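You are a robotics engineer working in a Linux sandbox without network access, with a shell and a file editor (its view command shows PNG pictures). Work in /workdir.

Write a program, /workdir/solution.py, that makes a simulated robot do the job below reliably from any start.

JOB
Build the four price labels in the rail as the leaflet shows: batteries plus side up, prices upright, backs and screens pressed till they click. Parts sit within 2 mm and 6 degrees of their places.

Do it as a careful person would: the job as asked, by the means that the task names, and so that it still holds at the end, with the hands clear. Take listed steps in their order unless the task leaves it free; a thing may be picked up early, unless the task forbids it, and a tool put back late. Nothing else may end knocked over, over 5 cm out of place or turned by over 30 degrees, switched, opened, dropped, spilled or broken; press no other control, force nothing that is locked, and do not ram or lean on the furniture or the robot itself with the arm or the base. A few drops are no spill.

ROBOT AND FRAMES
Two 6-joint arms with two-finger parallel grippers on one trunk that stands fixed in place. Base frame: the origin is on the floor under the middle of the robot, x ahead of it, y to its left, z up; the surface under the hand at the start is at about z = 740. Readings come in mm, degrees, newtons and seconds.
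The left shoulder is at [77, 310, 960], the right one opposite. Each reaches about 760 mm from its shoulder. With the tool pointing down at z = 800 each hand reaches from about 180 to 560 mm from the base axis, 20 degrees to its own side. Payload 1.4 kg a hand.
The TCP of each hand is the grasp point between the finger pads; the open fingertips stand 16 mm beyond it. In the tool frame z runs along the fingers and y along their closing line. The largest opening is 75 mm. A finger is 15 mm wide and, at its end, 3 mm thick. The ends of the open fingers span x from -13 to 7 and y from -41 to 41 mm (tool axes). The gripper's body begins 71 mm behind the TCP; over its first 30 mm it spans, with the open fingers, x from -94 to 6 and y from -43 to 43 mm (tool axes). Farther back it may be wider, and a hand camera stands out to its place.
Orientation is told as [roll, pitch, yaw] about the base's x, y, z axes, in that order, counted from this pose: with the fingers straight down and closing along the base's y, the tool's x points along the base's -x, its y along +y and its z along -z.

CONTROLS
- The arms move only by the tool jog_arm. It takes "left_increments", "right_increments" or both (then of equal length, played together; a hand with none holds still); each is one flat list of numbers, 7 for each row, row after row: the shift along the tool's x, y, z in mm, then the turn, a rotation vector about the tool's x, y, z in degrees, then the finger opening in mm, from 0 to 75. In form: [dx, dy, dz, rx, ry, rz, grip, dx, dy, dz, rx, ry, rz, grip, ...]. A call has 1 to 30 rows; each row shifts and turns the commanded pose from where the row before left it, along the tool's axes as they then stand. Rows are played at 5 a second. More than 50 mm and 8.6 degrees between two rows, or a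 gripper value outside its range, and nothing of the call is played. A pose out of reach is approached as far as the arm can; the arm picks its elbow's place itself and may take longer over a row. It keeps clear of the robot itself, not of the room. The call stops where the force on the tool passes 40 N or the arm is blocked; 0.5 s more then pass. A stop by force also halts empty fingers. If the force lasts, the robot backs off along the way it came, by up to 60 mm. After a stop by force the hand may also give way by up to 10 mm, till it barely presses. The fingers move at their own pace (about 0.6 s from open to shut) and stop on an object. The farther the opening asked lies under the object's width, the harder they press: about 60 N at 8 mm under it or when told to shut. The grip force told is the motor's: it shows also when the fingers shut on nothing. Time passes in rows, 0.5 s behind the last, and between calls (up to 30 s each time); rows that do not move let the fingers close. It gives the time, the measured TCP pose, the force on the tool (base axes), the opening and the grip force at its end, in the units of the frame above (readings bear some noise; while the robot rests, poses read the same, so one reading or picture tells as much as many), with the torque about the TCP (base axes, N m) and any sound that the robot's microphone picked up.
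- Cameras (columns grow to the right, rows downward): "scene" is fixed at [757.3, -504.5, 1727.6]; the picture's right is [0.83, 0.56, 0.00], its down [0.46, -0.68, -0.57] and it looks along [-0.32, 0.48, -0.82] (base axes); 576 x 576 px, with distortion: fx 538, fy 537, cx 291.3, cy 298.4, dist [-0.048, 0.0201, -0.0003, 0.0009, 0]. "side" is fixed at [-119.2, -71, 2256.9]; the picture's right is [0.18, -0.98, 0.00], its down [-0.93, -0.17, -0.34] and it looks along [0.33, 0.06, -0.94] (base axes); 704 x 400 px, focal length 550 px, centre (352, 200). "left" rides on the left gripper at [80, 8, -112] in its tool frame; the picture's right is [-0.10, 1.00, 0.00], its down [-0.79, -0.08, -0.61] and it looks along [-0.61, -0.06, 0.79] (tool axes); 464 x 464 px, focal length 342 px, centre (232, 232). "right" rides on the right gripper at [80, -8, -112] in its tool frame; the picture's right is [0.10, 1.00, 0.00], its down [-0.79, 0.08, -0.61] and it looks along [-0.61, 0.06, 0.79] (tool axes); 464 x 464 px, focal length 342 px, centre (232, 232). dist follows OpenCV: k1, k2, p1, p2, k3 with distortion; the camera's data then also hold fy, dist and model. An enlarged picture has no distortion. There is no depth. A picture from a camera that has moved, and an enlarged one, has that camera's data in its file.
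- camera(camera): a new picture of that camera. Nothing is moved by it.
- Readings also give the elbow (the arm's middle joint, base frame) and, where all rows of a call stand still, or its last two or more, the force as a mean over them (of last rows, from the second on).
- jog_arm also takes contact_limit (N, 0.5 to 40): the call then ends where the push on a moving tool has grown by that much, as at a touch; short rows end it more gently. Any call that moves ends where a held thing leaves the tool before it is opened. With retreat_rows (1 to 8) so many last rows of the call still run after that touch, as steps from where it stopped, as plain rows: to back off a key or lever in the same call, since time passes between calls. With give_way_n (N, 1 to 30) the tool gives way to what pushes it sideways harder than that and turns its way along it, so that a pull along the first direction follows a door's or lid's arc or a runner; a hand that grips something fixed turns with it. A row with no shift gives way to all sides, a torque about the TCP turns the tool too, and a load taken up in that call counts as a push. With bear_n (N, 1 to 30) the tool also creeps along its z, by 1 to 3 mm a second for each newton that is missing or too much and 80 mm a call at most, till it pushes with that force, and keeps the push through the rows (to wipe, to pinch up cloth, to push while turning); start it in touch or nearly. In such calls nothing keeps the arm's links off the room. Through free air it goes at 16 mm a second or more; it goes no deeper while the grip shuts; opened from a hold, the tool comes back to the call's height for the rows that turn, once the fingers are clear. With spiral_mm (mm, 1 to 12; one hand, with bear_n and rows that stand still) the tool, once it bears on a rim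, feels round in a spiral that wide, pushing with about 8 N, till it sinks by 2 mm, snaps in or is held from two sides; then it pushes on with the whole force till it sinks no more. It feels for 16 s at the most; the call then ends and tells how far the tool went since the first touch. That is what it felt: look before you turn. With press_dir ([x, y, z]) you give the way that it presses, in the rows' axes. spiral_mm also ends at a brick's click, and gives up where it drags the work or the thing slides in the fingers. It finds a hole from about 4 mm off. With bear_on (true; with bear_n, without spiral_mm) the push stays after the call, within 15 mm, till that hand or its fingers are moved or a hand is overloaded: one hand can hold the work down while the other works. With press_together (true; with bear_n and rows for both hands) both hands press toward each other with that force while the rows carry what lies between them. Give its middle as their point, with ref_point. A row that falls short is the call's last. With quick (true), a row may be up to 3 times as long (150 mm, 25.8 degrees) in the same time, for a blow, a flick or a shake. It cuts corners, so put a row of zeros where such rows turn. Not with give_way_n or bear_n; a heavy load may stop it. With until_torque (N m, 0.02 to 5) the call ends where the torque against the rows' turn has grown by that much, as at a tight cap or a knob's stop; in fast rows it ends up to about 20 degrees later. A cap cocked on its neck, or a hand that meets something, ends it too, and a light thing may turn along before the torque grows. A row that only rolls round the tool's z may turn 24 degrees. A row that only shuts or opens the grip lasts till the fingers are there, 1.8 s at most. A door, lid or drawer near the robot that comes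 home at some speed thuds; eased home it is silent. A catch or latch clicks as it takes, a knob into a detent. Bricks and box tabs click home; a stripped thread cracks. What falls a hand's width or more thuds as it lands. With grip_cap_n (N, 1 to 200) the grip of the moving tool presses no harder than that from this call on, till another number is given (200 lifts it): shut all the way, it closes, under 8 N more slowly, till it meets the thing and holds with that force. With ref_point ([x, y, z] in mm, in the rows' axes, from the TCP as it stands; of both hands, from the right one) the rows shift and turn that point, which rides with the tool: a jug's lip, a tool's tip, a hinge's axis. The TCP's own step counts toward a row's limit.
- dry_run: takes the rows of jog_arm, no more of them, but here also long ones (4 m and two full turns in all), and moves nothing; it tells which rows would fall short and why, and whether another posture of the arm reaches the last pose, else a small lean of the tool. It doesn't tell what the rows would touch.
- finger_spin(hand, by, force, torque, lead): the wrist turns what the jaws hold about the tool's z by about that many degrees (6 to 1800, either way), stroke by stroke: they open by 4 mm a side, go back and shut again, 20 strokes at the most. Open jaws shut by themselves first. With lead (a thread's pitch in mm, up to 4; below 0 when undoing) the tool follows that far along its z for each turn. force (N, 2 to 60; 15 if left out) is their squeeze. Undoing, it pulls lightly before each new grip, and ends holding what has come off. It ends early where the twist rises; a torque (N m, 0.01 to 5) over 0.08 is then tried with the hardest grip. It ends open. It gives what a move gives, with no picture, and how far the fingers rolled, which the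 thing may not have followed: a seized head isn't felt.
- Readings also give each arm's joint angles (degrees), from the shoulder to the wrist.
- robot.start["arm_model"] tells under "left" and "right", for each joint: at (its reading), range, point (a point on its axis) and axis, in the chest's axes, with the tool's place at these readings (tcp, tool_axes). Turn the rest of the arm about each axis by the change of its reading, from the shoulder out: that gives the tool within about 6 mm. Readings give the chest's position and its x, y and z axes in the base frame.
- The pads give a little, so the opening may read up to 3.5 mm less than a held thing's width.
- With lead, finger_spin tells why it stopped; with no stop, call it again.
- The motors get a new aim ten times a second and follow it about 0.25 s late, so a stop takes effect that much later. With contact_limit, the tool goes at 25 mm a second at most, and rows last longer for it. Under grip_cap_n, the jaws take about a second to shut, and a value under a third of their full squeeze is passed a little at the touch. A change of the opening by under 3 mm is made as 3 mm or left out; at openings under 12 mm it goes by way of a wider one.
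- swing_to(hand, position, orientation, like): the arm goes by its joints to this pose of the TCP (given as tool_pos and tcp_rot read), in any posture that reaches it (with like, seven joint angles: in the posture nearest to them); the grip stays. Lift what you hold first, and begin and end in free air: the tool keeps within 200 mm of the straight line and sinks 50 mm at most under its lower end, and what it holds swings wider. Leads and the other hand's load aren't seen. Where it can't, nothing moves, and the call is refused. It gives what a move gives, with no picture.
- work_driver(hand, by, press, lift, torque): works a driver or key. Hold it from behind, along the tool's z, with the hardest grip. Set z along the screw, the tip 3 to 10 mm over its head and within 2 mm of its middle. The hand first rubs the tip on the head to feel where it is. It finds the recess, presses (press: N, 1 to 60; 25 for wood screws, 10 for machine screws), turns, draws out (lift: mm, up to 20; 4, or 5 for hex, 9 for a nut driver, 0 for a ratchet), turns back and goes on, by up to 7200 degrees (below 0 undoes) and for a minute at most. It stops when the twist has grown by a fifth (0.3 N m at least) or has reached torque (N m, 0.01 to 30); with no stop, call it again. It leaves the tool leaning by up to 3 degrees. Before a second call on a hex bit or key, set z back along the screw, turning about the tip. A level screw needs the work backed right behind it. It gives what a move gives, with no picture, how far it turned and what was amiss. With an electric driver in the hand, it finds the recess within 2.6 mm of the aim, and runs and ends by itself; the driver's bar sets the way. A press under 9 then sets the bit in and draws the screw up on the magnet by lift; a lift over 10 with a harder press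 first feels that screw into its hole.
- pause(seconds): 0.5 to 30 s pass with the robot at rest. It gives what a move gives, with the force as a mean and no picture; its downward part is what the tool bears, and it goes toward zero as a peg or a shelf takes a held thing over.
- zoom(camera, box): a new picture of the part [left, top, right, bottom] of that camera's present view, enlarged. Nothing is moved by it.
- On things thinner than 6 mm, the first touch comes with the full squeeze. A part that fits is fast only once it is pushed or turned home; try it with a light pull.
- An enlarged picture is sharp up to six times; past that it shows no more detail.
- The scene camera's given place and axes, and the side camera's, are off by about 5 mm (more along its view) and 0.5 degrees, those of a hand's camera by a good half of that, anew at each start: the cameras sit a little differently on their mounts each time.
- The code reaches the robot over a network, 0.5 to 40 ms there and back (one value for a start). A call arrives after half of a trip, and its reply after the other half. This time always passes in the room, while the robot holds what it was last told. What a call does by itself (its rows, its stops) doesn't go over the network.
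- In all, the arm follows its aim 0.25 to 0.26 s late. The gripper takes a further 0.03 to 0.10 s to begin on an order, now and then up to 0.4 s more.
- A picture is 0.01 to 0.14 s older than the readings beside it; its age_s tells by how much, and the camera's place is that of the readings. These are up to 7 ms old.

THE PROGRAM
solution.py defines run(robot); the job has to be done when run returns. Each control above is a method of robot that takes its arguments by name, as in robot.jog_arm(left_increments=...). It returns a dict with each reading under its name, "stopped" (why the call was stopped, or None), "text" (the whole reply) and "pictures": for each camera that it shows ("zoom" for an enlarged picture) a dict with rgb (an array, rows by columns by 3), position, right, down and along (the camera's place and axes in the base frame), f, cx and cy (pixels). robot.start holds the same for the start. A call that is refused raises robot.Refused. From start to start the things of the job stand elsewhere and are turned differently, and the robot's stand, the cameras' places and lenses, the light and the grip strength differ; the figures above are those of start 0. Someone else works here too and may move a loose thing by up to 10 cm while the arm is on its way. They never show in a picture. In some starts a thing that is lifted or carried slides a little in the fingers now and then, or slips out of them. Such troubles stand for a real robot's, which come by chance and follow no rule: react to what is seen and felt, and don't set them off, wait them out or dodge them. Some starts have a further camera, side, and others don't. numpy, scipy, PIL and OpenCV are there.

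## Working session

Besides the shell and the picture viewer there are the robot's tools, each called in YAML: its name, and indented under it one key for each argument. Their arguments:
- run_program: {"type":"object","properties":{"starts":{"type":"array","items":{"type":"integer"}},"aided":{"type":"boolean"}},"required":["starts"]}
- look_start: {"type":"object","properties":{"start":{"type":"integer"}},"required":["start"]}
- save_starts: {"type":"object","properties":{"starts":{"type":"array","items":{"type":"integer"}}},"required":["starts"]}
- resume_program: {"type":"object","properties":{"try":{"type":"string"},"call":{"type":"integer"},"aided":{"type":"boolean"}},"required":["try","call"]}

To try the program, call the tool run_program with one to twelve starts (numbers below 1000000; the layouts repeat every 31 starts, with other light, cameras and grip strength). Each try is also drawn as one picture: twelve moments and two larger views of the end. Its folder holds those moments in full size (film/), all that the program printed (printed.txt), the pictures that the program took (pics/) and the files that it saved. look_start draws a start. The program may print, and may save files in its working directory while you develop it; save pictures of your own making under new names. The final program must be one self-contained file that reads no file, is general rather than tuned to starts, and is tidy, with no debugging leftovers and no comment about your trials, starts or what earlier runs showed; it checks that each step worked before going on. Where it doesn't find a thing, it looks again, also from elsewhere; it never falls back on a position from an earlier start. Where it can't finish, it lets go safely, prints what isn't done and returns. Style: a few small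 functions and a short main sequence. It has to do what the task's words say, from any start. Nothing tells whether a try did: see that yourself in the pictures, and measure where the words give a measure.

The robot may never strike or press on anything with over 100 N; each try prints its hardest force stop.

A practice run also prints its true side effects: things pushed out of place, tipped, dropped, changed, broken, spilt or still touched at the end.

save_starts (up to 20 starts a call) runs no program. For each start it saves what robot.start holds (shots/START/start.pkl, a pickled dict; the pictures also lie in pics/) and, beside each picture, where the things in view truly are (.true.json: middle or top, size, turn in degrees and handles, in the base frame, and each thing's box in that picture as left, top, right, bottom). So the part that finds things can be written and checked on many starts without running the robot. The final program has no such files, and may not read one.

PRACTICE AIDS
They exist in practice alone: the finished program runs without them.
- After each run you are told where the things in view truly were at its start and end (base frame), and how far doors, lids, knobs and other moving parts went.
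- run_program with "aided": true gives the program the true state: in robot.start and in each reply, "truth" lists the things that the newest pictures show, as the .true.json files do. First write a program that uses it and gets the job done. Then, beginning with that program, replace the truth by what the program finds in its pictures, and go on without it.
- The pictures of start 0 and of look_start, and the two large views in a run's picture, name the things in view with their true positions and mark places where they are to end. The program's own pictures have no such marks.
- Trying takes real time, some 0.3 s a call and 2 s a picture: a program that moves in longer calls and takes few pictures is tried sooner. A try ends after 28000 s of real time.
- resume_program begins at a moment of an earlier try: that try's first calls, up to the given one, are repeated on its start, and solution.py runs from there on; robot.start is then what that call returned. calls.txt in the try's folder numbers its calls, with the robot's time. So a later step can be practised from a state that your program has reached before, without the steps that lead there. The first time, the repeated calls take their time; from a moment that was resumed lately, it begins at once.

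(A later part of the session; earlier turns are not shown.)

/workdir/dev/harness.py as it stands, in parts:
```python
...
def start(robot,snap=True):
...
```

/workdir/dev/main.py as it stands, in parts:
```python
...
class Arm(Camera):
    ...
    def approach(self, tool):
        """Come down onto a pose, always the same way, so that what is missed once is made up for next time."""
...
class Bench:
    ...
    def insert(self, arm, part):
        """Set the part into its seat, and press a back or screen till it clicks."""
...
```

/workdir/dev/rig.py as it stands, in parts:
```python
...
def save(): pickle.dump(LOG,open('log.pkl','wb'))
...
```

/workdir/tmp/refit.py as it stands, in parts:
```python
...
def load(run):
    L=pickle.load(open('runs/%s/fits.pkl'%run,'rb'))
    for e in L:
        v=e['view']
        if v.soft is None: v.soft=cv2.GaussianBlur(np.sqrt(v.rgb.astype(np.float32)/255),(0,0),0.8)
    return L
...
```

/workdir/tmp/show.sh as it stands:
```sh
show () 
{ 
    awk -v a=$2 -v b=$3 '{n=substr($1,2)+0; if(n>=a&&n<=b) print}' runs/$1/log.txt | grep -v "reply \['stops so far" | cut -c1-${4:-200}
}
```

```bash
cd /workdir; cp tmp/solution_085.py solution.py; md5sum solution.py; source tmp/show.sh; show 086_start245 100 175 170
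```

```text
17ebc6a2a8a8552a04b6a35500a90121  solution.py
[100 175] am [ 0.2 0.5 0.2 -0.5 0.2 0. ] sag 0.2
[101 175] sight yellow label's back 0.80 [ 4.3 3.1 -0.7 0.3 -0.4 0.1] err [ 0.2 0.1 0. 1.1 -0. -0.4 1.9 -5. 0.3]
[102 179] am [ 0.8 -0.9 1.8 0.4 0.3 0. ] sag 0.5
[103 180] grip 43.0
[104 180] held 0.81 [ 5.1 0. 23.3 0. 10.1 -0.1] over seat [-452.3 174.2 -15.6 0.4 0. 81.5] true [-450. 174.6 -16. -99. 0. ]
[106 187] am [-0.8 0.7 -2.1 -0.2 -0.1 0.1] sag 0.4
[107 187] held 0.77 [ 4.9 -0. 23.5 -0. 9.9 -0.1] over seat [ 0.8 0.6 23. 0.3 -0.3 -0.1] true [ 0.1 0.4 21. 179. 0. ]
[107 187] sight rail 0.85 [ 1.1 -0.5 -0.2 -0.4 -0.7 0. ] err [ 0.1 0.2 0.1 1. -0.2 -0.5 2.1 -4.9 1.2]
[108 190] am [ 2.6 -2.1 3.8 0.1 0.8 -0.3] sag 0.6
[109 193] am [-2.2 0.5 -1.8 -0.2 -0.3 0.2] sag 0.5
[110 195] am [-0.3 0.8 -1.2 0.2 -0.2 -0. ] sag 0.5
[111 195] held same [ 4.9 -0. 23.5 -0. 9.9 -0.1] over seat [ 0.2 0.7 11.2 -0.2 -0.2 -0. ] true [ 0.1 0.4 10. 179. 1. ]
[111 195] sight rail 0.84 [ 0.1 -0.2 0.5 -0.1 0.2 0. ] err [ 0.1 0.3 0.1 0.9 -0.4 -0.5 2. -5. 1.6]
[112 198] push 3 off [-0.4 -0.3 -2.8 -0.6 0.3 0.5] F [-1.3, 1.7, 7.6]
[113 199] reply ['heard: snap']
[113 199] push 10 off [ 1.1 -0.6 1.8 -0.4 0.5 0.3] F [-0.1, 0.9, 13.5]
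[114 200] push 0 off [ 0.4 -0.3 0.1 -0.6 0.2 0.3] F [3.7, -3.6, 5.4]
[117 204] PLAN green label's battery [524.4 136.8 756.8 79.5] true [([530.0, 144.0, 759.0], -86.0, 0), ([535.0, 84.0, 759.0], -86.0, 0), ([540.0, 24.0, 759.0], -86.0, 0),
[120 217] am [ 1.6 0.1 -1.1 0.1 0.1 0. ] sag 0.4
[121 217] sight board 0.74 [-1.1 4.1 -3.4 0.5 0.9 0.2] err [ 0.2 0.2 0. 1.1 -0.1 -0.3 1.6 -5. 0.8]
[121 217] plus 0.47
[121 217] on base green label's battery 0.80 [ 0.1 0. -0. 0. -0. 0. ]
[122 220] am [-1.1 0.5 1.2 0.1 -0.3 -0.3] sag 0.2
[123 222] am [-0.1 0.8 -0.5 -0.1 0. 0.1] sag 0.1
[124 222] sight board 0.85 [-0.1 -0.2 0.5 -0.1 0. 0.1] err [ 0.2 0.1 0. 1.1 -0. -0.3 2. -4.5 0.6]
[124 222] plus 0.30
[124 222] on base green label's battery 0.85 [ 0. 0. -0. 0. 0. 0.]
[125 225] grip 22.7
[126 225] held 0.85 [ 2.1 -0. 13.4 -0. -0. -0. ] over seat [117.7 130.4 -13.5 1.3 -1.4 162.6] true [119.6 129.7 -14. -3. 0. ]
[128 234] am [-1.8 0.9 -0.7 -0.3 -0.3 0. ] sag 0.2
[129 234] held 0.59 [-0.3 0. 11.8 0. 0. -0. ] over seat [ 4.3 0.9 22.2 0.3 -0.3 -0. ] true [ 4.1 1.8 21. -166. 1. ]
[129 234] sight rail 0.73 [-2.3 -0.9 -1.2 -0.1 0.3 -0.2] err [ 0.2 0.2 0. 0.9 -0.1 -0.3 1.5 -4.8 1.4]
[130 238] am [-1.2 1.5 -0.2 0.2 -0. 0.3] sag 0.3
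[131 240] am [ 0.7 -0.5 0.2 -0.1 -0.2 -0.1] sag 0.2
[132 240] held 0.88 [ 1.7 -0. 13.1 0. 0. 0. ] over seat [-2.6 -0.5 7.5 0.1 -0.2 0.1] true [ -3.1 0.7 7. -166. 1. ]
[132 240] sight rail 0.73 [-0.6 -0.2 -0.2 0.1 0.2 0. ] err [ 0.1 0.2 0. 0.8 -0. -0.3 1.4 -4.6 1.6]
[133 244] am [-0.4 -0. -1. -0.2 0.1 0.1] sag 0.2
[134 244] held 0.83 [ 2.1 0. 13.4 0. 0. 0. ] over seat [-0. 0.1 9.7 0.2 0.1 -0.1] true [ -0.1 0.3 9. -166. 1. ]
[134 244] sight rail 0.73 [ 0.4 0.4 0.3 0.1 -0.1 -0.1] err [ 0.1 0.2 0.1 0.8 -0. -0.4 1.3 -4.3 1.6]
[135 246] push 3 off [ 1.9 0.8 -2.9 -0.2 0.7 0.5] F [0.1, -0.4, 9.8]
[138 250] review green label's battery
[140 254] am [ 0.1 -0.7 -0.8 0.3 -0.1 -0.1] sag 0.2
[141 254] sight rail 0.68 [-0.7 -0.1 -0.8 -0. 0.3 0. ] err [ 0.1 0.2 0.1 0.8 0. -0.4 1.3 -4. 1.6]
[141 254] plus 0.59
[141 254] inspect 0.2 due 0 [ 0. -0.2 -0. -0. 0. -0. ] true [ -0.1 0.3 0. -171. 0. ]
[141 254] slide [9.9 2.5 0. ]
[142 258] am [ 0.2 0.3 0.7 0.2 0. -0.1] sag 0.3
[143 260] push 8 off [ 0.4 -1.8 0.3 -0.2 0.3 0.4] F [-2.8, 1.5, 12.5]
[147 264] sight rail 0.70 [-2.5 0.7 1.9 -0.3 0.1 0.5] err [ 0.1 0.2 0.1 0.7 0.1 -0.3 1. -3.8 1.2]
[147 264] plus 0.63
[147 264] inspect 0.3 due 0 [-0.2 0.3 -0. 0. 0. -0. ] true [ -0.1 0.3 0. -171. 0. ]
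[147 264] PLAN white label's battery [ 532. 77.9 755.8 -130.3] true [([388.0, 246.0, 774.0], 106.0, 0), ([535.0, 84.0, 759.0], -85.0, 0), ([540.0, 24.0, 759.0], -85.0, 0)
[149 272] am [ 1.3 -1.5 3. 0.3 0.2 -0.2] sag 0.2
[150 274] am [ 0.8 -1.4 1.1 0.2 -0. 0.2] sag 0.4
[151 274] sight board 0.82 [ 1.6 -0.1 1.1 -0.8 -0.7 -0.4] err [ 0.1 0.1 0. 0.7 0. -0.4 0.9 -3.7 0.8]
[151 274] plus 0.53
[151 274] on base white label's battery 0.84 [ 0.1 -0.1 0. -0. -0. 0. ]
[152 277] am [-1.6 1.2 1.6 -0.1 0.3 0.1] sag 0.5
[153 280] am [ 0.6 0.8 -1.1 -0. -0.2 0.1] sag 0.4
[154 282] am [ 1.2 -1. 2.2 0.3 0.1 -0.3] sag 0.7
[155 284] am [-1.3 1.6 -1.8 -0.3 0.1 0.2] sag 0.5
[156 284] sight board 0.87 [-0.4 -0.4 -0.1 -0.3 0.1 0.1] err [ 0.1 0.1 0. 0.7 -0. -0.4 0.7 -3.9 0.8]
[156 284] plus 0.52
[156 284] on base white label's battery 0.83 [ 0.1 -0.2 0. 0. -0. 0. ]
[157 288] am [ 0.6 0.7 -1.3 0.2 0.2 -0.1] sag 1.2
[158 290] am [-0.4 -2.2 2. 0.2 0.1 0. ] sag 0.6
[159 292] am [ 1.4 0.3 -1.3 -0.1 -0.3 -0.1] sag 0.7
[160 295] am [ 0. -2.7 3.4 0.2 -0.2 0.2] sag 0.4
[161 295] sight board 0.86 [ 0.2 -0.2 0.5 -0.2 -0. -0. ] err [ 0.1 0.2 0.1 0.6 -0.1 -0.4 0.5 -3.8 1. ]
[161 295] plus 0.41
[161 295] on base white label's battery 0.86 [ 0.1 -0. 0. -0. -0. 0. ]
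[162 298] am [-0.5 1.3 -1.7 -0.2 0.2 -0.1] sag 0.4
[163 300] am [-0.5 2.3 -1.7 -0.3 0.2 -0.1] sag 0.6
[164 303] am [-1.3 -2.7 2.7 0.5 -0.1 0. ] sag 0.5
[165 305] am [ 0.3 2.7 -1.4 -0.2 -0. 0. ] sag 1.0
[166 305] sight board 0.88 [-0.4 0. -1. -0.1 0. 0. ] err [ 0.1 0.1 0.1 0.5 -0.2 -0.4 0.2 -3.9 0.8]
[166 305] plus 0.50
[166 305] on base white label's battery 0.84 [ 0. 0. 0. 0. -0. 0.]
[167 308] am [-0.5 1. -0.8 -0. 0.3 0.1] sag 1.4
[168 308] sight board 0.87 [ 0.5 -0.1 0.2 -0. 0. 0. ] err [ 0.1 0.1 0.1 0.5 -0.2 -0.4 -0. -3.8 0.8]
[168 308] plus 0.53
[168 308] on base white label's battery 0.82 [ 0. -0. 0. 0. -0. 0.]
[169 310] grip 22.9
[170 310] held 0.87 [ 1.5 -0.2 13.8 -0. -0. -0. ] over seat [ 81.5 127.4 -14.3 0. -0.2 -48. ] true [-104.1 0.3 0. -171. 0. ]
[172 316] am [ 1.3 -1.5 -1.5 -0.4 -0.4 -0. ] sag 0.5
[173 316] held 0.54 [-0.8 -0.3 12.2 0. -0. 0. ] over seat [ 1. -1.7 23.1 0.4 -0.4 0. ] true [-5.5 -0.7 23. 45. 1. ]
[173 316] sight rail 0.79 [ 3.4 -0.3 -0.6 0.5 -0.4 -0.4] err [ 0. 0.1 0.1 0.6 -0.2 -0.6 0.9 -2.9 0.7]
[174 320] am [ 1.2 -1.4 -1.2 -0.1 -0.2 -0.2] sag 0.4
[175 323] am [-0.6 1.8 0.9 -0.1 -0. -0.1] sag 0.4
```

```bash
cd /workdir; source tmp/show.sh; show 086_start241 250 275 220
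```

```text
[250 480] held same [ 1.8 -0. 20.9 0. 0.4 -0.1] over seat [ 0.3 0.2 10.2 0. 0.1 -0.3] true [ 0.7 0.8 9. -1. 1. ]
[250 480] sight rail 0.66 [ 0.3 0.1 0.1 -0. 0.1 -0. ] err [ 0.1 0.1 0.1 -0.1 0.2 1. -0.8 -8.4 2.5]
[251 483] push 3 off [ 0. 0.3 -1.6 0.2 -0.1 0.5] F [0.2, 0.7, 8.2]
[252 484] push 10 off [-0.4 0.6 -0.4 0.1 -0.2 0.5] F [-2.8, -0.7, 13.6]
[253 486] reply ['heard: snap']
[253 486] push 16 off [-0.7 1. 1.1 0.1 -0.3 0.5] F [2.6, 1.1, 19.8]
[254 486] push 0 off [-0.2 0.2 -0.9 0.3 -0.1 0.5] F [-4.7, -0.2, 5.9]
[257 490] PLAN white label's screen [ 754.3 -393.8 740. -2.5] true [([758.0, -382.0, 746.0], -2.0, 0)] None
[257 490] drag right [-31.7 -0.1 25.5] [-11.7 75.6 46. 18.3 -2.7 86. ] [-137.9 24.3 0. ]
[259 500] am [ 0.2 -3.7 2.8 0.7 -0.1 -0.3] sag 0.7
[260 503] am [ 0.4 -2.6 1.2 0.3 -0.1 0.1] sag 0.6
[261 503] sight white label's screen 0.91 [ 3.5 2.6 -0.2 -1.2 -0.4 -0.5] err [-0. 0.1 0. 0.1 0.1 0.9 -1.4 -8.3 2.3]
[261 503] slide [-137.9 24.3 0. ]
[262 506] am [ 0.6 -0.6 0.1 -0.1 0.1 -0.1] sag 0.5
[263 508] reply stopped in row 5 (right hand): the arm was blocked; the commanded pose is now the measured one []
[263 508] !! Mishap: the right arm stopped in row 5 (right hand): the arm was blocked; the commanded pose is now the measured one.
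[266 511] PLAN white label's screen [ 757.1 -392.2 739.8 -3. ] true [([756.0, -382.0, 746.0], -3.0, 0)] None
[266 511] drag right [-31.6 -0.5 25.5] [-11.4 76.8 43.6 19.5 -2.5 86.1] [-137.9 24.3 0. ]
[268 517] am [-1.6 0.4 -0.5 0.2 0. 0.1] sag 0.7
[269 517] sight white label's screen 0.91 [-1.9 -0.5 1.7 0. -0.1 -0.4] err [ 0.1 0.2 0. 0.2 -0. 1.1 0. -9.5 2.7]
[269 517] slide [-137.9 24.3 0. ]
[270 520] am [-0.3 1.2 -0.4 -0.2 -0. -0.1] sag 0.7
[271 522] push 8 off [-1.2 -4.3 1.3 0.1 0.1 0.3] F [-4.3, 1.1, 11.4]
[273 528] scan scene ["white label's screen"]
```

```bash
cd /workdir; cat > solution.py <<'E'
def run(robot):
    print("\n".join(l for l in robot.start["text"].split("\n") if not l.startswith(("right", "chest"))))
    robot.camera(camera="left")
    print("\n".join(l for l in robot.pause(seconds=1)["text"].split("\n") if l.startswith("left")))
E
```

```text
(no output)
```

resume_program:
  try: "085_start245"
  call: 162
  aided: true

```text
start 245: the program ran to its end; ended at 312 s after 2 calls; force stops 1, the hardest at 40 N; side effects: el back green is still touched; el cell green is still touched; picture: runs/087_start245/film.png
truly, at the start (base frame, mm): label rail middle [406.0, 97.0, 751.0], turned -83.0 degrees; coin battery middle [530.0, 144.0, 759.0], turned -86.0 degrees; coin battery middle [535.0, 84.0, 759.0], turned -86.0 degrees; coin battery middle [540.0, 24.0, 759.0], turned -86.0 degrees; coin battery middle [544.0, -36.0, 759.0], turned -86.0 degrees; green label back middle [238.0, 345.0, 751.0], turned 13.0 degrees; green label screen middle [246.0, -261.0, 746.0], turned -157.0 degrees; white label back middle [428.0, 356.0, 751.0], turned -3.0 degrees; white label screen middle [229.0, -74.0, 746.0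], turned 145.0 degrees; red label back middle [324.0, 361.0, 751.0], turned 139.0 degrees; red label screen middle [538.0, -278.0, 746.0], turned -5.0 degrees; yellow label back middle [542.0, 421.0, 751.0], turned 178.0 degrees; yellow label screen middle [451.0, -194.0, 746.0], turned 83.0 degrees; battery board middle [537.0, 54.0, 748.0], turned -86.0 degrees; leaflet middle [696.0, 118.0, 873.0], turned -92.0 degrees
truly, at the end (base frame, mm): label rail middle [406.0, 97.0, 751.0], turned -83.0 degrees; coin battery middle [388.0, 248.0, 781.0], turned 111.0 degrees; coin battery middle [533.0, 84.0, 759.0], turned -85.0 degrees; coin battery middle [538.0, 24.0, 759.0], turned -85.0 degrees; coin battery middle [544.0, -36.0, 759.0], turned -85.0 degrees; green label back middle [388.0, 246.0, 767.0], turned -84.0 degrees; green label screen middle [246.0, -261.0, 746.0], turned -157.0 degrees; white label back middle [400.0, 143.0, 767.0], turned -84.0 degrees; white label screen middle [229.0, -74.0, 746.0], turned 145.0 degrees; red label back middle [412.0, 45.0, 767.0], turned 96.0 degrees; red label screen middle [538.0, -278.0, 746.0], turned -5.0 degrees; yellow label back middle [422.0, -46.0, 767.0], turned 96.0 degrees; yellow label screen middle [451.0, -194.0, 746.0], turned 83.0 degrees; battery board middle [536.0, 54.0, 748.0], turned -85.0 degrees; leaflet middle [696.0, 118.0, 873.0], turned -92.0 degrees; end cap middle [393.0, -607.0, 754.0], turned 0.0 degrees
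time: 311.2
left_tool_pos: [387.4, 244.9, 786.1]
left_tcp_rot: [0.7, 0.2, -83.8]
left_contact_force: [3.0, -1.7, 12.6]
left_wrist_torque: [-0.11, 0.1, 0.09]
left_finger_gap: 22.9
left_finger_force: 49.4
left_joint angles: [16.8, 29.8, 0.0, 114.1, 35.5, 90.4, -67.0]
left_elbow: [205.0, 256.0, 1189.0]
left joints allow a turn about the tool's z of: [50.0, -200.0]
left_tool_pos: [387.5, 244.8, 787.3]
left_tcp_rot: [0.9, 0.3, -83.9]
left_contact_force: [-0.3, -1.0, 3.3]
left_mean force: [2.48, -3.24, 15.44]
left_wrist_torque: [-0.05, -0.1, -0.05]
left_finger_gap: 22.9
left_finger_force: 50.0
left_joint angles: [16.9, 29.7, 0.0, 114.1, 35.5, 90.6, -67.0]
left_elbow: [203.9, 256.1, 1189.0]
```

resume_program:
  try: "085_start245"
  call: 163
  aided: true

```text
start 245: the program ran to its end; ended at 314 s after 2 calls; force stops 1, the hardest at 40 N; side effects: el back green is still touched; el cell green is still touched; picture: runs/088_start245/film.png
truly, at the start (base frame, mm): label rail middle [406.0, 97.0, 751.0], turned -83.0 degrees; coin battery middle [530.0, 144.0, 759.0], turned -86.0 degrees; coin battery middle [535.0, 84.0, 759.0], turned -86.0 degrees; coin battery middle [540.0, 24.0, 759.0], turned -86.0 degrees; coin battery middle [544.0, -36.0, 759.0], turned -86.0 degrees; green label back middle [238.0, 345.0, 751.0], turned 13.0 degrees; green label screen middle [246.0, -261.0, 746.0], turned -157.0 degrees; white label back middle [428.0, 356.0, 751.0], turned -3.0 degrees; white label screen middle [229.0, -74.0, 746.0], turned 145.0 degrees; red label back middle [324.0, 361.0, 751.0], turned 139.0 degrees; red label screen middle [538.0, -278.0, 746.0], turned -5.0 degrees; yellow label back middle [542.0, 421.0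, 751.0], turned 178.0 degrees; yellow label screen middle [451.0, -194.0, 746.0], turned 83.0 degrees; battery board middle [537.0, 54.0, 748.0], turned -86.0 degrees; leaflet middle [696.0, 118.0, 873.0], turned -92.0 degrees
truly, at the end (base frame, mm): label rail middle [406.0, 97.0, 751.0], turned -83.0 degrees; coin battery middle [388.0, 248.0, 781.0], turned 111.0 degrees; coin battery middle [533.0, 84.0, 759.0], turned -85.0 degrees; coin battery middle [538.0, 24.0, 759.0], turned -85.0 degrees; coin battery middle [544.0, -36.0, 759.0], turned -85.0 degrees; green label back middle [388.0, 246.0, 767.0], turned -84.0 degrees; green label screen middle [246.0, -261.0, 746.0], turned -157.0 degrees; white label back middle [400.0, 143.0, 767.0], turned -84.0 degrees; white label screen middle [229.0, -74.0, 746.0], turned 145.0 degrees; red label back middle [412.0, 45.0, 767.0], turned 96.0 degrees; red label screen middle [538.0, -278.0, 746.0], turned -5.0 degrees; yellow label back middle [422.0, -46.0, 767.0], turned 96.0 degrees; yellow label screen middle [451.0, -194.0, 746.0], turned 83.0 degrees; battery board middle [536.0, 54.0, 748.0], turned -85.0 degrees; leaflet middle [696.0, 118.0, 873.0], turned -92.0 degrees; end cap middle [393.0, -607.0, 754.0], turned 0.0 degrees
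time: 311.9
left_tool_pos: [387.6, 244.8, 787.1]
left_tcp_rot: [0.9, 0.3, -83.8]
left_contact_force: [0.2, -0.2, 2.9]
left_wrist_torque: [-0.02, -0.12, 0.02]
left_finger_gap: 22.9
left_finger_force: 50.0
left_joint angles: [16.9, 29.7, 0.0, 114.1, 35.5, 90.6, -67.0]
left_elbow: [204.0, 256.0, 1189.0]
left joints allow a turn about the tool's z of: [50.0, -190.0]
stops so far: 1, the hardest at 40 N
stopped in row 2 (left hand): the force on the tool passed its limit at 40 N (the readings are from after the stop); the commanded pose is now the measured one
left_tool_pos: [387.5, 244.8, 787.3]
left_tcp_rot: [0.8, 0.3, -83.8]
left_contact_force: [-0.7, -0.7, 2.0]
left_mean force: [-0.21, -0.63, 1.91]
left_wrist_torque: [-0.04, -0.07, -0.01]
left_finger_gap: 22.9
left_finger_force: 50.2
left_joint angles: [16.9, 29.6, 0.0, 114.1, 35.6, 90.6, -67.0]
left_elbow: [204.0, 256.0, 1189.0]
```

```bash
cd /workdir; cp tmp/solution_085.py solution.py; md5sum solution.py; ls runs | tail -5
```

```text
17ebc6a2a8a8552a04b6a35500a90121  solution.py
085_start249
086_start241
086_start245
087_start245
088_start245
```

```bash
cd /workdir; ls runs/085_start242/film; cat runs/085_start242/pics/$(ls runs/085_start242/pics | grep zoom.json | sed -n 30p) | head -c 900; echo; python3 - <<'E'
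import json,glob,os,sys
import numpy as np
from PIL import Image, ImageDraw
sys.path.insert(0,'dev')
rows=[]
for s in (241,242,246):
    d=f'runs/085_start{s}'
    calls=[l.split() for l in open(d+'/calls.txt') if l[0].isdigit()]
    shots=[i for i,c in enumerate(calls) if c[-1] in('zoom','camera')]
    pics=[p for p in sorted(glob.glob(d+'/pics/*.png')) if not os.path.basename(p).startswith('000')]
    print(s,len(shots),len(pics))
    # second look of a rub: zoom, approach(es), push, move, move, grip, zoom
    pick=[]
    for k in range(1,len(shots)):
        n=shots[k]-shots[k-1]-1
        dts=[float(calls[i][1])-float(calls[i-1][1]) for i in range(shots[k-1]+1,shots[k])]
        if 5<=n<=8 and all(calls[i][-1]=='jog_arm' for i in range(shots[k-1]+1,shots[k])) and dts[-1]<1.5 and max(dts)<5.5: pick.append(pics[k])
    print([os.path.basename(p) for p in pick]); rows.append(pick[:6])
W=300
im=Image.new('RGB',(W*max(map(len,rows)),W*3))
for r,row in enumerate(rows):
    for i,n in enumerate(row):
        p=Image.open(n).convert('RGB').resize((W,W)); ImageDraw.Draw(p).text((5,5),n[9:18]+os.path.basename(n),fill=(255,0,255)); im.paste(p,(W*i,W*r))
im.save('tmp/mbat.png')
E
```

```text
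00_0s.png
01_28s.png
02_64s.png
03_90s.png
04_120s.png
05_156s.png
06_228s.png
07_280s.png
08_363s.png
09_463s.png
10_638s.png
11_738s.png
{"position": [482.6, 133.9, 883.2], "right": [0.9912, -0.1328, -0.0017], "down": [-0.0849, -0.6438, 0.7605], "along": [-0.1021, -0.7536, -0.6493], "f": 529.7, "cx": 232.0, "cy": 327.9, "age_s": 0.023}
241 91 91
['183_zoom.png', '238_zoom.png']
242 95 95
['280_zoom.png', '308_zoom.png']
246 95 95
['204_zoom.png']
```

View /workdir/tmp/mbat.png

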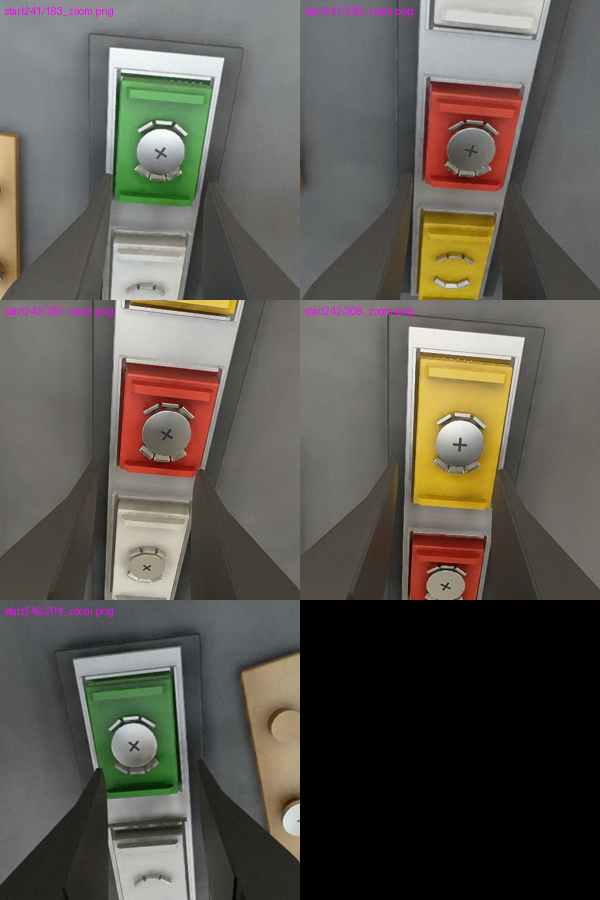

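```bash
cd /workdir; python3 - <<'E'
import json,glob,os,sys
import numpy as np
from PIL import Image, ImageDraw
rows=[]
for s in (241,242,246):
    d=f'runs/085_start{s}'
    calls=[l.split() for l in open(d+'/calls.txt') if l[0].isdigit()]
    shots=[i for i,c in enumerate(calls) if c[-1] in('zoom','camera')]
    pics=[p for p in sorted(glob.glob(d+'/pics/*.png')) if not os.path.basename(p).startswith('000')]
    P=[np.array(json.load(open(p[:-4]+'.json'))['position']) for p in pics]
    pick=[pics[k] for k in range(1,len(shots)) if shots[k]-shots[k-1]-1>=5 and np.linalg.norm(P[k]-P[k-1])<32 and -24<P[k][2]-P[k-1][2]<-3]
    pick=[p for p in pick if int(os.path.basename(p)[:3])>140]
    print(s,[os.path.basename(p) for p in pick]); rows.append(pick[:7])
W=230
im=Image.new('RGB',(W*max(map(len,rows)),W*3))
for r,row in enumerate(rows):
    for i,n in enumerate(row):
        p=Image.open(n).convert('RGB').resize((W,W)); ImageDraw.Draw(p).text((5,5),n[9:18]+os.path.basename(n),fill=(255,0,255)); im.paste(p,(W*i,W*r))
im.save('tmp/mbat.png')
E
```

```text
241 ['183_zoom.png']
242 []
246 ['270_zoom.png']
```

View /workdir/tmp/mbat.png

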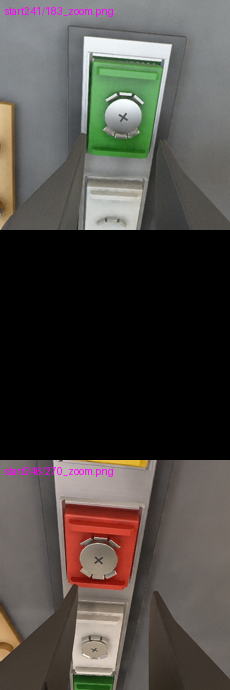

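```bash
cd /workdir; python3 - <<'E'
import json,glob,os,sys
import numpy as np
from PIL import Image, ImageDraw
rows=[]
for s in (241,242,246):
    d=f'runs/085_start{s}'
    calls=[l.split() for l in open(d+'/calls.txt') if l[0].isdigit()]
    shots=[i for i,c in enumerate(calls) if c[-1] in('zoom','camera')]
    pics=[p for p in sorted(glob.glob(d+'/pics/*.png')) if not os.path.basename(p).startswith('000')]
    P=[np.array(json.load(open(p[:-4]+'.json'))['position']) for p in pics]
    pick=[pics[k] for k in range(2,len(shots)) if shots[k]-shots[k-1]-1>=5 and shots[k-1]-shots[k-2]-1>=5 and np.linalg.norm(P[k]-P[k-1])<50]
    pick=[p for p in pick if int(os.path.basename(p)[:3])>140]
    print(s,[os.path.basename(p) for p in pick]); rows.append(pick[:6])
W=260
im=Image.new('RGB',(W*max(map(len,rows)),W*3))
for r,row in enumerate(rows):
    for i,n in enumerate(row):
        p=Image.open(n).convert('RGB').resize((W,W)); ImageDraw.Draw(p).text((5,5),n[9:18]+os.path.basename(n),fill=(255,0,255)); im.paste(p,(W*i,W*r))
im.save('tmp/mbat.png')
E
```

```text
241 ['183_zoom.png', '210_zoom.png', '238_zoom.png', '269_zoom.png']
242 ['220_zoom.png', '251_zoom.png', '280_zoom.png', '308_zoom.png']
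246 ['204_zoom.png', '234_zoom.png', '270_zoom.png', '303_zoom.png']
```

View /workdir/tmp/mbat.png

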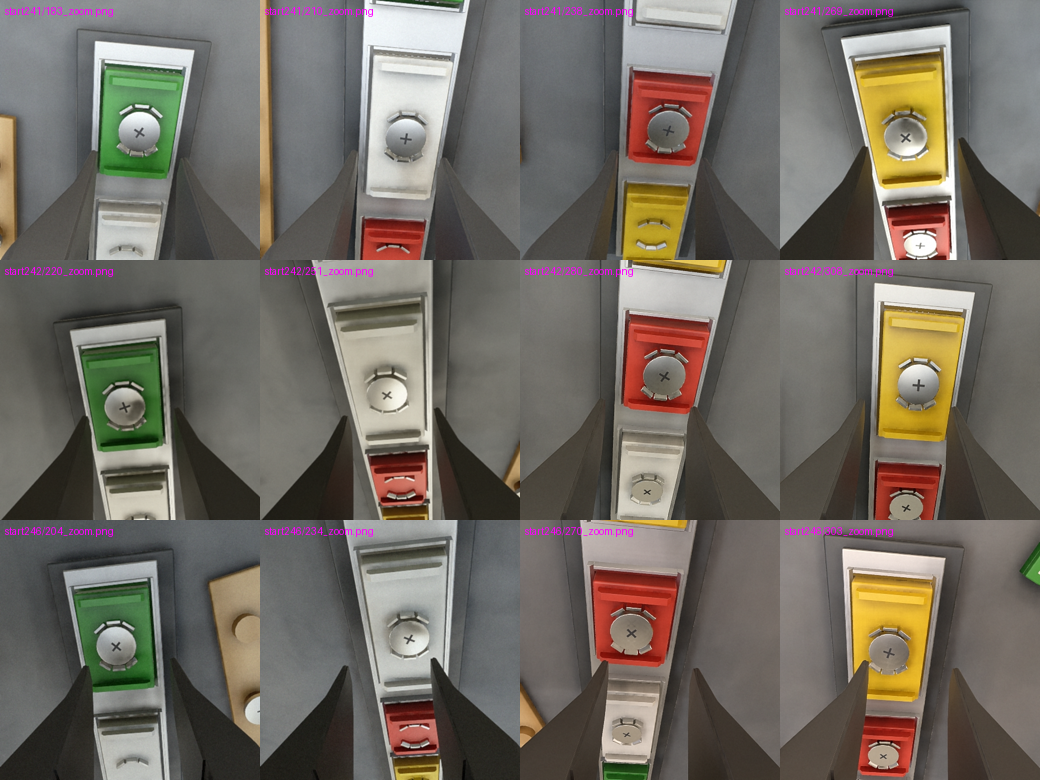

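run_program:
  starts: [250,251,252,253,254,255,256,257,258,259]

```text
start 250: the program ran to its end; ended at 686 s after 355 calls; force stops 0; side effects: none; picture: runs/089_start250/film.png
truly, at the start (base frame, mm): label rail middle [421.0, 92.0, 751.0], turned -90.0 degrees; coin battery middle [501.0, 118.0, 759.0], turned -84.0 degrees; coin battery middle [507.0, 58.0, 759.0], turned -84.0 degrees; coin battery middle [514.0, -2.0, 759.0], turned -84.0 degrees; coin battery middle [521.0, -61.0, 759.0], turned -84.0 degrees; green label back middle [313.0, 577.0, 751.0], turned 114.0 degrees; green label screen middle [500.0, -184.0, 746.0], turned 24.0 degrees; white label back middle [508.0, 277.0, 751.0], turned -76.0 degrees; white label screen middle [307.0, -87.0, 746.0], turned 108.0 degrees; red label back middle [281.0, 224.0, 751.0], turned -127.0 degrees; red label screen middle [364.0, -340.0, 746.0], turned 56.0 degrees; yellow label back middle [440.0, 441.0, 751.0], turned 16.0 degrees; yellow label screen middle [326.0, -223.0, 746.0], turned 130.0 degrees; battery board middle [511.0, 28.0, 748.0], turned -84.0 degrees
truly, at the end (base frame, mm): label rail middle [421.0, 92.0, 751.0], turned -90.0 degrees; coin battery middle [421.0, 242.0, 774.0], turned 138.0 degrees; coin battery middle [421.0, 138.0, 774.0], turned -45.0 degrees; coin battery middle [421.0, 39.0, 774.0], turned -28.0 degrees; coin battery middle [421.0, -52.0, 774.0], turned 91.0 degrees; green label back middle [421.0, 242.0, 767.0], turned -90.0 degrees; green label screen middle [421.0, 242.0, 777.0], turned -91.0 degrees; white label back middle [421.0, 138.0, 767.0], turned -90.0 degrees; white label screen middle [421.0, 138.0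, 777.0], turned -91.0 degrees; red label back middle [421.0, 40.0, 767.0], turned 89.0 degrees; red label screen middle [421.0, 40.0, 777.0], turned -91.0 degrees; yellow label back middle [421.0, -52.0, 767.0], turned -91.0 degrees; yellow label screen middle [421.0, -52.0, 777.0], turned -90.0 degrees; end cap middle [393.0, -607.0, 754.0], turned 0.0 degrees; battery board middle [511.0, 28.0, 748.0], turned -84.0 degrees

start 251: the program ran to its end; ended at 729 s after 362 calls; force stops 0; side effects: none; picture: runs/089_start251/film.png
truly, at the start (base frame, mm): label rail middle [471.0, -58.0, 751.0], turned -90.0 degrees; coin battery middle [594.0, 85.0, 759.0], turned -92.0 degrees; coin battery middle [592.0, 25.0, 759.0], turned -92.0 degrees; coin battery middle [591.0, -35.0, 759.0], turned -92.0 degrees; coin battery middle [589.0, -95.0, 759.0], turned -92.0 degrees; green label back middle [583.0, 232.0, 751.0], turned 178.0 degrees; green label screen middle [305.0, -79.0, 746.0], turned 8.0 degrees; white label back middle [469.0, 416.0, 751.0], turned -86.0 degrees; white label screen middle [533.0, -347.0, 746.0], turned 6.0 degrees; red label back middle [604.0, 360.0, 751.0], turned 166.0 degrees; red label screen middle [445.0, -444.0, 746.0], turned 136.0 degrees; yellow label back middle [457.0, 243.0, 751.0], turned -160.0 degrees; yellow label screen middle [311.0, -306.0, 746.0], turned 128.0 degrees; battery board middle [591.0, -5.0, 748.0], turned -92.0 degrees
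truly, at the end (base frame, mm): label rail middle [471.0, -58.0, 751.0], turned -90.0 degrees; coin battery middle [471.0, 92.0, 774.0], turned -151.0 degrees; coin battery middle [471.0, -12.0, 774.0], turned -149.0 degrees; coin battery middle [471.0, -110.0, 774.0], turned -15.0 degrees; coin battery middle [471.0, -203.0, 774.0], turned -29.0 degrees; green label back middle [471.0, 92.0, 767.0], turned 90.0 degrees; green label screen middle [471.0, 92.0, 777.0], turned -90.0 degrees; white label back middle [471.0, -12.0, 767.0], turned 90.0 degrees; white label screen middle [471.0, -12.0, 777.0], turned -90.0 degrees; red label back middle [471.0, -110.0, 767.0], turned -90.0 degrees; red label screen middle [471.0, -110.0, 777.0], turned -91.0 degrees; yellow label back middle [471.0, -202.0, 767.0], turned -91.0 degrees; yellow label screen middle [471.0, -202.0, 777.0], turned -91.0 degrees

start 252: the program ran to its end; ended at 671 s after 337 calls; force stops 0; side effects: none; picture: runs/089_start252/film.png
truly, at the start (base frame, mm): label rail middle [307.0, -14.0, 751.0], turned 107.0 degrees; coin battery middle [550.0, 102.0, 759.0], turned -88.0 degrees; coin battery middle [552.0, 42.0, 759.0], turned -88.0 degrees; coin battery middle [553.0, -18.0, 759.0], turned -88.0 degrees; coin battery middle [555.0, -78.0, 759.0], turned -88.0 degrees; green label back middle [456.0, 242.0, 751.0], turned 65.0 degrees; green label screen middle [632.0, -294.0, 746.0], turned -130.0 degrees; white label back middle [487.0, 462.0, 751.0], turned 95.0 degrees; white label screen middle [476.0, -274.0, 746.0], turned -69.0 degrees; red label back middle [433.0, 351.0, 751.0], turned -44.0 degrees; red label screen middle [473.0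, -478.0, 746.0], turned -144.0 degrees; yellow label back middle [552.0, 295.0, 751.0], turned -22.0 degrees; yellow label screen middle [386.0, -333.0, 746.0], turned 95.0 degrees; battery board middle [552.0, 12.0, 748.0], turned -88.0 degrees
truly, at the end (base frame, mm): label rail middle [307.0, -14.0, 751.0], turned 107.0 degrees; coin battery middle [266.0, 125.0, 774.0], turned -134.0 degrees; coin battery middle [293.0, 36.0, 774.0], turned -120.0 degrees; coin battery middle [321.0, -58.0, 774.0], turned 15.0 degrees; green label back middle [350.0, -158.0, 767.0], turned -74.0 degrees; green label screen middle [350.0, -158.0, 777.0], turned 106.0 degrees; white label back middle [320.0, -58.0, 767.0], turned -74.0 degrees; white label screen middle [320.0, -58.0, 777.0], turned 106.0 degrees; red label back middle [293.0, 36.0, 767.0], turned -74.0 degrees; red label screen middle [293.0, 36.0, 777.0], turned 106.0 degrees; yellow label back middle [266.0, 124.0, 767.0], turned -74.0 degrees; yellow label screen middle [266.0, 124.0, 777.0], turned 106.0 degrees

start 253: the program ran to its end; ended at 654 s after 345 calls; force stops 0; side effects: none; picture: runs/089_start253/film.png
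truly, at the start (base frame, mm): label rail middle [471.0, -108.0, 751.0], turned -90.0 degrees; coin battery middle [565.0, 12.0, 759.0], turned -87.0 degrees; coin battery middle [568.0, -48.0, 759.0], turned -87.0 degrees; coin battery middle [570.0, -108.0, 759.0], turned -87.0 degrees; coin battery middle [573.0, -168.0, 759.0], turned -87.0 degrees; green label back middle [558.0, 204.0, 751.0], turned 171.0 degrees; green label screen middle [578.0, -288.0, 746.0], turned -121.0 degrees; white label back middle [456.0, 298.0, 751.0], turned 72.0 degrees; white label screen middle [338.0, -355.0, 746.0], turned 134.0 degrees; red label back middle [328.0, -93.0, 751.0], turned -97.0 degrees; red label screen middle [329.0, -483.0, 746.0], turned -33.0 degrees; yellow label back middle [448.0, 181.0, 751.0], turned -145.0 degrees; yellow label screen middle [682.0, -490.0, 746.0], turned 100.0 degrees; battery board middle [569.0, -78.0, 748.0], turned -87.0 degrees
truly, at the end (base frame, mm): label rail middle [471.0, -108.0, 751.0], turned -90.0 degrees; coin battery middle [471.0, 43.0, 774.0], turned -136.0 degrees; coin battery middle [471.0, -62.0, 774.0], turned -9.0 degrees; green label back middle [471.0, 42.0, 767.0], turned 90.0 degrees; green label screen middle [471.0, 42.0, 777.0], turned -91.0 degrees; white label back middle [471.0, -62.0, 767.0], turned -90.0 degrees; white label screen middle [471.0, -62.0, 777.0], turned -90.0 degrees; red label back middle [471.0, -160.0, 767.0], turned -91.0 degrees; red label screen middle [471.0, -160.0, 777.0], turned -91.0 degrees; yellow label back middle [471.0, -252.0, 767.0], turned 89.0 degrees; yellow label screen middle [471.0, -252.0, 777.0], turned -91.0 degrees

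start 254: the program ran to its end; ended at 730 s after 368 calls; force stops 0; side effects: none; picture: runs/089_start254/film.png
truly, at the start (base frame, mm): label rail middle [382.0, 69.0, 751.0], turned 88.0 degrees; coin battery middle [523.0, 116.0, 759.0], turned -90.0 degrees; coin battery middle [523.0, 56.0, 759.0], turned -90.0 degrees; coin battery middle [523.0, -4.0, 759.0], turned -90.0 degrees; coin battery middle [523.0, -64.0, 759.0], turned -90.0 degrees; green label back middle [380.0, 506.0, 751.0], turned -44.0 degrees; green label screen middle [269.0, -268.0, 746.0], turned 69.0 degrees; white label back middle [582.0, 545.0, 751.0], turned -163.0 degrees; white label screen middle [511.0, -161.0, 746.0], turned -96.0 degrees; red label back middle [212.0, 358.0, 751.0], turned -78.0 degrees; red label screen middle [646.0, -316.0, 746.0], turned -81.0 degrees; yellow label back middle [517.0, 463.0, 751.0], turned -175.0 degrees; yellow label screen middle [395.0, -352.0, 746.0], turned -112.0 degrees; battery board middle [523.0, 26.0, 748.0], turned -90.0 degrees
truly, at the end (base frame, mm): label rail middle [382.0, 69.0, 751.0], turned 88.0 degrees; coin battery middle [388.0, 213.0, 774.0], turned -67.0 degrees; coin battery middle [385.0, 121.0, 774.0], turned -55.0 degrees; coin battery middle [380.0, 23.0, 774.0], turned -29.0 degrees; coin battery middle [376.0, -80.0, 774.0], turned -138.0 degrees; green label back middle [376.0, -80.0, 767.0], turned -93.0 degrees; green label screen middle [376.0, -80.0, 777.0], turned 87.0 degrees; white label back middle [380.0, 23.0, 767.0], turned 87.0 degrees; white label screen middle [380.0, 23.0, 777.0], turned 87.0 degrees; red label back middle [384.0, 121.0, 767.0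], turned -93.0 degrees; red label screen middle [384.0, 121.0, 777.0], turned 87.0 degrees; yellow label back middle [388.0, 213.0, 767.0], turned 87.0 degrees; yellow label screen middle [388.0, 213.0, 777.0], turned 87.0 degrees; end cap middle [393.0, -607.0, 754.0], turned 0.0 degrees

start 255: the program ran to its end; ended at 651 s after 339 calls; force stops 0; side effects: none; picture: runs/089_start255/film.png
truly, at the start (base frame, mm): label rail middle [420.0, 54.0, 751.0], turned -89.0 degrees; coin battery middle [522.0, 154.0, 759.0], turned -78.0 degrees; coin battery middle [534.0, 96.0, 759.0], turned -78.0 degrees; coin battery middle [546.0, 37.0, 759.0], turned -78.0 degrees; coin battery middle [558.0, -22.0, 759.0], turned -78.0 degrees; green label back middle [495.0, 527.0, 751.0], turned 133.0 degrees; green label screen middle [297.0, -401.0, 746.0], turned -130.0 degrees; white label back middle [309.0, 216.0, 751.0], turned 124.0 degrees; white label screen middle [667.0, -194.0, 746.0], turned -160.0 degrees; red label back middle [210.0, 449.0, 751.0], turned 61.0 degrees; red label screen middle [372.0, -220.0, 746.0], turned 84.0 degrees; yellow label back middle [292.0, 96.0, 751.0], turned 30.0 degrees; yellow label screen middle [264.0, -97.0, 746.0], turned 5.0 degrees; battery board middle [540.0, 66.0, 748.0], turned -78.0 degrees; leaflet middle [714.0, 157.0, 873.0], turned -96.0 degrees
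truly, at the end (base frame, mm): label rail middle [420.0, 54.0, 751.0], turned -89.0 degrees; coin battery middle [418.0, 204.0, 774.0], turned -60.0 degrees; coin battery middle [419.0, 100.0, 774.0], turned 99.0 degrees; coin battery middle [421.0, 2.0, 774.0], turned -104.0 degrees; coin battery middle [422.0, -91.0, 774.0], turned 18.0 degrees; green label back middle [418.0, 204.0, 767.0], turned -90.0 degrees; green label screen middle [418.0, 204.0, 777.0], turned -90.0 degrees; white label back middle [419.0, 100.0, 767.0], turned 90.0 degrees; white label screen middle [419.0, 100.0, 777.0], turned -90.0 degrees; red label back middle [421.0, 2.0, 767.0], turned 90.0 degrees; red label screen middle [421.0, 2.0, 777.0], turned -90.0 degrees; yellow label back middle [422.0, -90.0, 767.0], turned 90.0 degrees; yellow label screen middle [422.0, -90.0, 777.0], turned -90.0 degrees; end cap middle [393.0, -657.0, 754.0], turned 0.0 degrees; battery board middle [538.0, 66.0, 748.0], turned -78.0 degrees

start 256: the program ran to its end; ended at 896 s after 429 calls; force stops 0; side effects: none; picture: runs/089_start256/film.png
truly, at the start (base frame, mm): label rail middle [469.0, 97.0, 751.0], turned -92.0 degrees; coin battery middle [569.0, 178.0, 759.0], turned -87.0 degrees; coin battery middle [572.0, 118.0, 759.0], turned -87.0 degrees; coin battery middle [575.0, 58.0, 759.0], turned -87.0 degrees; coin battery middle [579.0, -2.0, 759.0], turned -87.0 degrees; green label back middle [479.0, 392.0, 751.0], turned 34.0 degrees; green label screen middle [549.0, -215.0, 746.0], turned -156.0 degrees; white label back middle [724.0, 447.0, 751.0], turned 134.0 degrees; white label screen middle [257.0, -321.0, 746.0], turned -4.0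 degrees; red label back middle [438.0, 504.0, 751.0], turned 106.0 degrees; red label screen middle [338.0, 39.0, 746.0], turned -70.0 degrees; yellow label back middle [370.0, 324.0, 751.0], turned 94.0 degrees; yellow label screen middle [432.0, -238.0, 746.0], turned 59.0 degrees; battery board middle [574.0, 88.0, 748.0], turned -87.0 degrees
truly, at the end (base frame, mm): label rail middle [469.0, 97.0, 751.0], turned -92.0 degrees; coin battery middle [476.0, 247.0, 774.0], turned 140.0 degrees; coin battery middle [472.0, 143.0, 774.0], turned -137.0 degrees; coin battery middle [467.0, 45.0, 774.0], turned -154.0 degrees; coin battery middle [463.0, -46.0, 774.0], turned -17.0 degrees; green label back middle [475.0, 247.0, 767.0], turned -92.0 degrees; green label screen middle [475.0, 247.0, 777.0], turned -93.0 degrees; white label back middle [471.0, 143.0, 767.0], turned 87.0 degrees; white label screen middle [471.0, 143.0, 777.0], turned -93.0 degrees; red label back middle [467.0, 45.0, 767.0], turned -92.0 degrees; red label screen middle [467.0, 45.0, 777.0], turned -93.0 degrees; yellow label back middle [463.0, -47.0, 767.0], turned 87.0 degrees; yellow label screen middle [463.0, -47.0, 777.0], turned -93.0 degrees; end cap middle [443.0, -607.0, 754.0], turned 0.0 degrees
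Mishap: the left arm can't reach so far.

start 257: the program ran to its end; ended at 732 s after 374 calls; force stops 0; side effects: none; picture: runs/089_start257/film.png
truly, at the start (base frame, mm): label rail middle [411.0, 17.0, 751.0], turned -84.0 degrees; coin battery middle [514.0, 51.0, 759.0], turned -76.0 degrees; coin battery middle [529.0, -7.0, 759.0], turned -76.0 degrees; coin battery middle [543.0, -66.0, 759.0], turned -76.0 degrees; coin battery middle [557.0, -124.0, 759.0], turned -76.0 degrees; green label back middle [438.0, 344.0, 751.0], turned 117.0 degrees; green label screen middle [588.0, -315.0, 746.0], turned -41.0 degrees; white label back middle [557.0, 198.0, 751.0], turned -65.0 degrees; white label screen middle [328.0, -245.0, 746.0], turned 11.0 degrees; red label back middle [671.0, 320.0, 751.0], turned 142.0 degrees; red label screen middle [500.0, -274.0, 746.0], turned 166.0 degrees; yellow label back middle [265.0, 275.0, 751.0], turned -56.0 degrees; yellow label screen middle [396.0, -328.0, 746.0], turned -90.0 degrees; battery board middle [536.0, -36.0, 748.0], turned -76.0 degrees
truly, at the end (base frame, mm): label rail middle [411.0, 17.0, 751.0], turned -84.0 degrees; coin battery middle [394.0, 167.0, 774.0], turned 125.0 degrees; coin battery middle [406.0, 63.0, 774.0], turned -130.0 degrees; coin battery middle [416.0, -34.0, 774.0], turned -7.0 degrees; coin battery middle [426.0, -126.0, 774.0], turned -116.0 degrees; green label back middle [395.0, 167.0, 767.0], turned 95.0 degrees; green label screen middle [395.0, 167.0, 777.0], turned -84.0 degrees; white label back middle [406.0, 63.0, 767.0], turned -84.0 degrees; white label screen middle [406.0, 63.0, 777.0], turned -84.0 degrees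; red label back middle [416.0, -34.0, 767.0], turned 96.0 degrees; red label screen middle [416.0, -34.0, 777.0], turned -84.0 degrees; yellow label back middle [426.0, -126.0, 767.0], turned 96.0 degrees; yellow label screen middle [426.0, -126.0, 777.0], turned -84.0 degrees; end cap middle [443.0, -657.0, 754.0], turned 0.0 degrees

start 258: the program ran to its end; ended at 671 s after 364 calls; force stops 0; side effects: none; picture: runs/089_start258/film.png
truly, at the start (base frame, mm): label rail middle [345.0, -68.0, 751.0], turned -68.0 degrees; coin battery middle [504.0, 7.0, 759.0], turned -90.0 degrees; coin battery middle [504.0, -53.0, 759.0], turned -90.0 degrees; coin battery middle [504.0, -113.0, 759.0], turned -90.0 degrees; coin battery middle [504.0, -173.0, 759.0], turned -90.0 degrees; green label back middle [612.0, 310.0, 751.0], turned -97.0 degrees; green label screen middle [280.0, -518.0, 746.0], turned -66.0 degrees; white label back middle [464.0, 217.0, 751.0], turned -14.0 degrees; white label screen middle [422.0, -359.0, 746.0], turned -103.0 degrees; red label back middle [396.0, 327.0, 751.0], turned -5.0 degrees; red label screen middle [330.0, -323.0, 746.0], turned 122.0 degrees; yellow label back middle [354.0, 185.0, 751.0], turned 5.0 degrees; yellow label screen middle [553.0, -344.0, 746.0], turned 101.0 degrees; battery board middle [504.0, -83.0, 748.0], turned -90.0 degrees; leaflet middle [647.0, -14.0, 873.0], turned -90.0 degrees
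truly, at the end (base frame, mm): label rail middle [345.0, -68.0, 751.0], turned -68.0 degrees; coin battery middle [289.0, 71.0, 774.0], turned -128.0 degrees; coin battery middle [327.0, -25.0, 774.0], turned 97.0 degrees; coin battery middle [364.0, -117.0, 774.0], turned -81.0 degrees; coin battery middle [398.0, -201.0, 774.0], turned -81.0 degrees; green label back middle [289.0, 71.0, 767.0], turned 111.0 degrees; green label screen middle [289.0, 71.0, 777.0], turned -69.0 degrees; white label back middle [328.0, -25.0, 767.0], turned -69.0 degrees; white label screen middle [328.0, -25.0, 777.0], turned -69.0 degrees; red label back middle [364.0, -116.0, 767.0], turned -68.0 degrees; red label screen middle [364.0, -116.0, 777.0], turned -69.0 degrees; yellow label back middle [398.0, -202.0, 767.0], turned -68.0 degrees; yellow label screen middle [398.0, -202.0, 777.0], turned -69.0 degrees; battery board middle [502.0, -83.0, 748.0], turned -90.0 degrees

start 259: the program ran to its end; ended at 754 s after 385 calls; force stops 0; side effects: none; picture: runs/089_start259/film.png
truly, at the start (base frame, mm): label rail middle [429.0, 171.0, 751.0], turned -87.0 degrees; coin battery middle [534.0, 186.0, 759.0], turned -93.0 degrees; coin battery middle [531.0, 127.0, 759.0], turned -93.0 degrees; coin battery middle [528.0, 67.0, 759.0], turned -93.0 degrees; coin battery middle [526.0, 7.0, 759.0], turned -93.0 degrees; green label back middle [286.0, 432.0, 751.0], turned -169.0 degrees; green label screen middle [282.0, 151.0, 746.0], turned 42.0 degrees; white label back middle [310.0, 306.0, 751.0], turned 109.0 degrees; white label screen middle [469.0, -120.0, 746.0], turned 59.0 degrees; red label back middle [603.0, 356.0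, 751.0], turned -60.0 degrees; red label screen middle [411.0, -274.0, 746.0], turned 160.0 degrees; yellow label back middle [397.0, 515.0, 751.0], turned -116.0 degrees; yellow label screen middle [517.0, -361.0, 746.0], turned -6.0 degrees; battery board middle [530.0, 97.0, 748.0], turned -93.0 degrees; leaflet middle [681.0, 80.0, 873.0], turned -92.0 degrees
truly, at the end (base frame, mm): label rail middle [429.0, 171.0, 751.0], turned -87.0 degrees; coin battery middle [422.0, 321.0, 774.0], turned 89.0 degrees; coin battery middle [426.0, 217.0, 774.0], turned 99.0 degrees; coin battery middle [432.0, 119.0, 774.0], turned -148.0 degrees; coin battery middle [436.0, 27.0, 774.0], turned -116.0 degrees; green label back middle [422.0, 321.0, 767.0], turned 92.0 degrees; green label screen middle [422.0, 321.0, 777.0], turned -88.0 degrees; white label back middle [427.0, 217.0, 767.0], turned 92.0 degrees; white label screen middle [427.0, 217.0, 777.0], turned -88.0 degrees; red label back middle [431.0, 119.0, 767.0], turned -88.0 degrees; red label screen middle [431.0, 119.0, 777.0], turned -88.0 degrees; yellow label back middle [436.0, 27.0, 767.0], turned 92.0 degrees; yellow label screen middle [436.0, 27.0, 777.0], turned -88.0 degrees; end cap middle [393.0, -607.0, 754.0], turned 0.0 degrees; battery board middle [529.0, 96.0, 748.0], turned -92.0 degrees
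```

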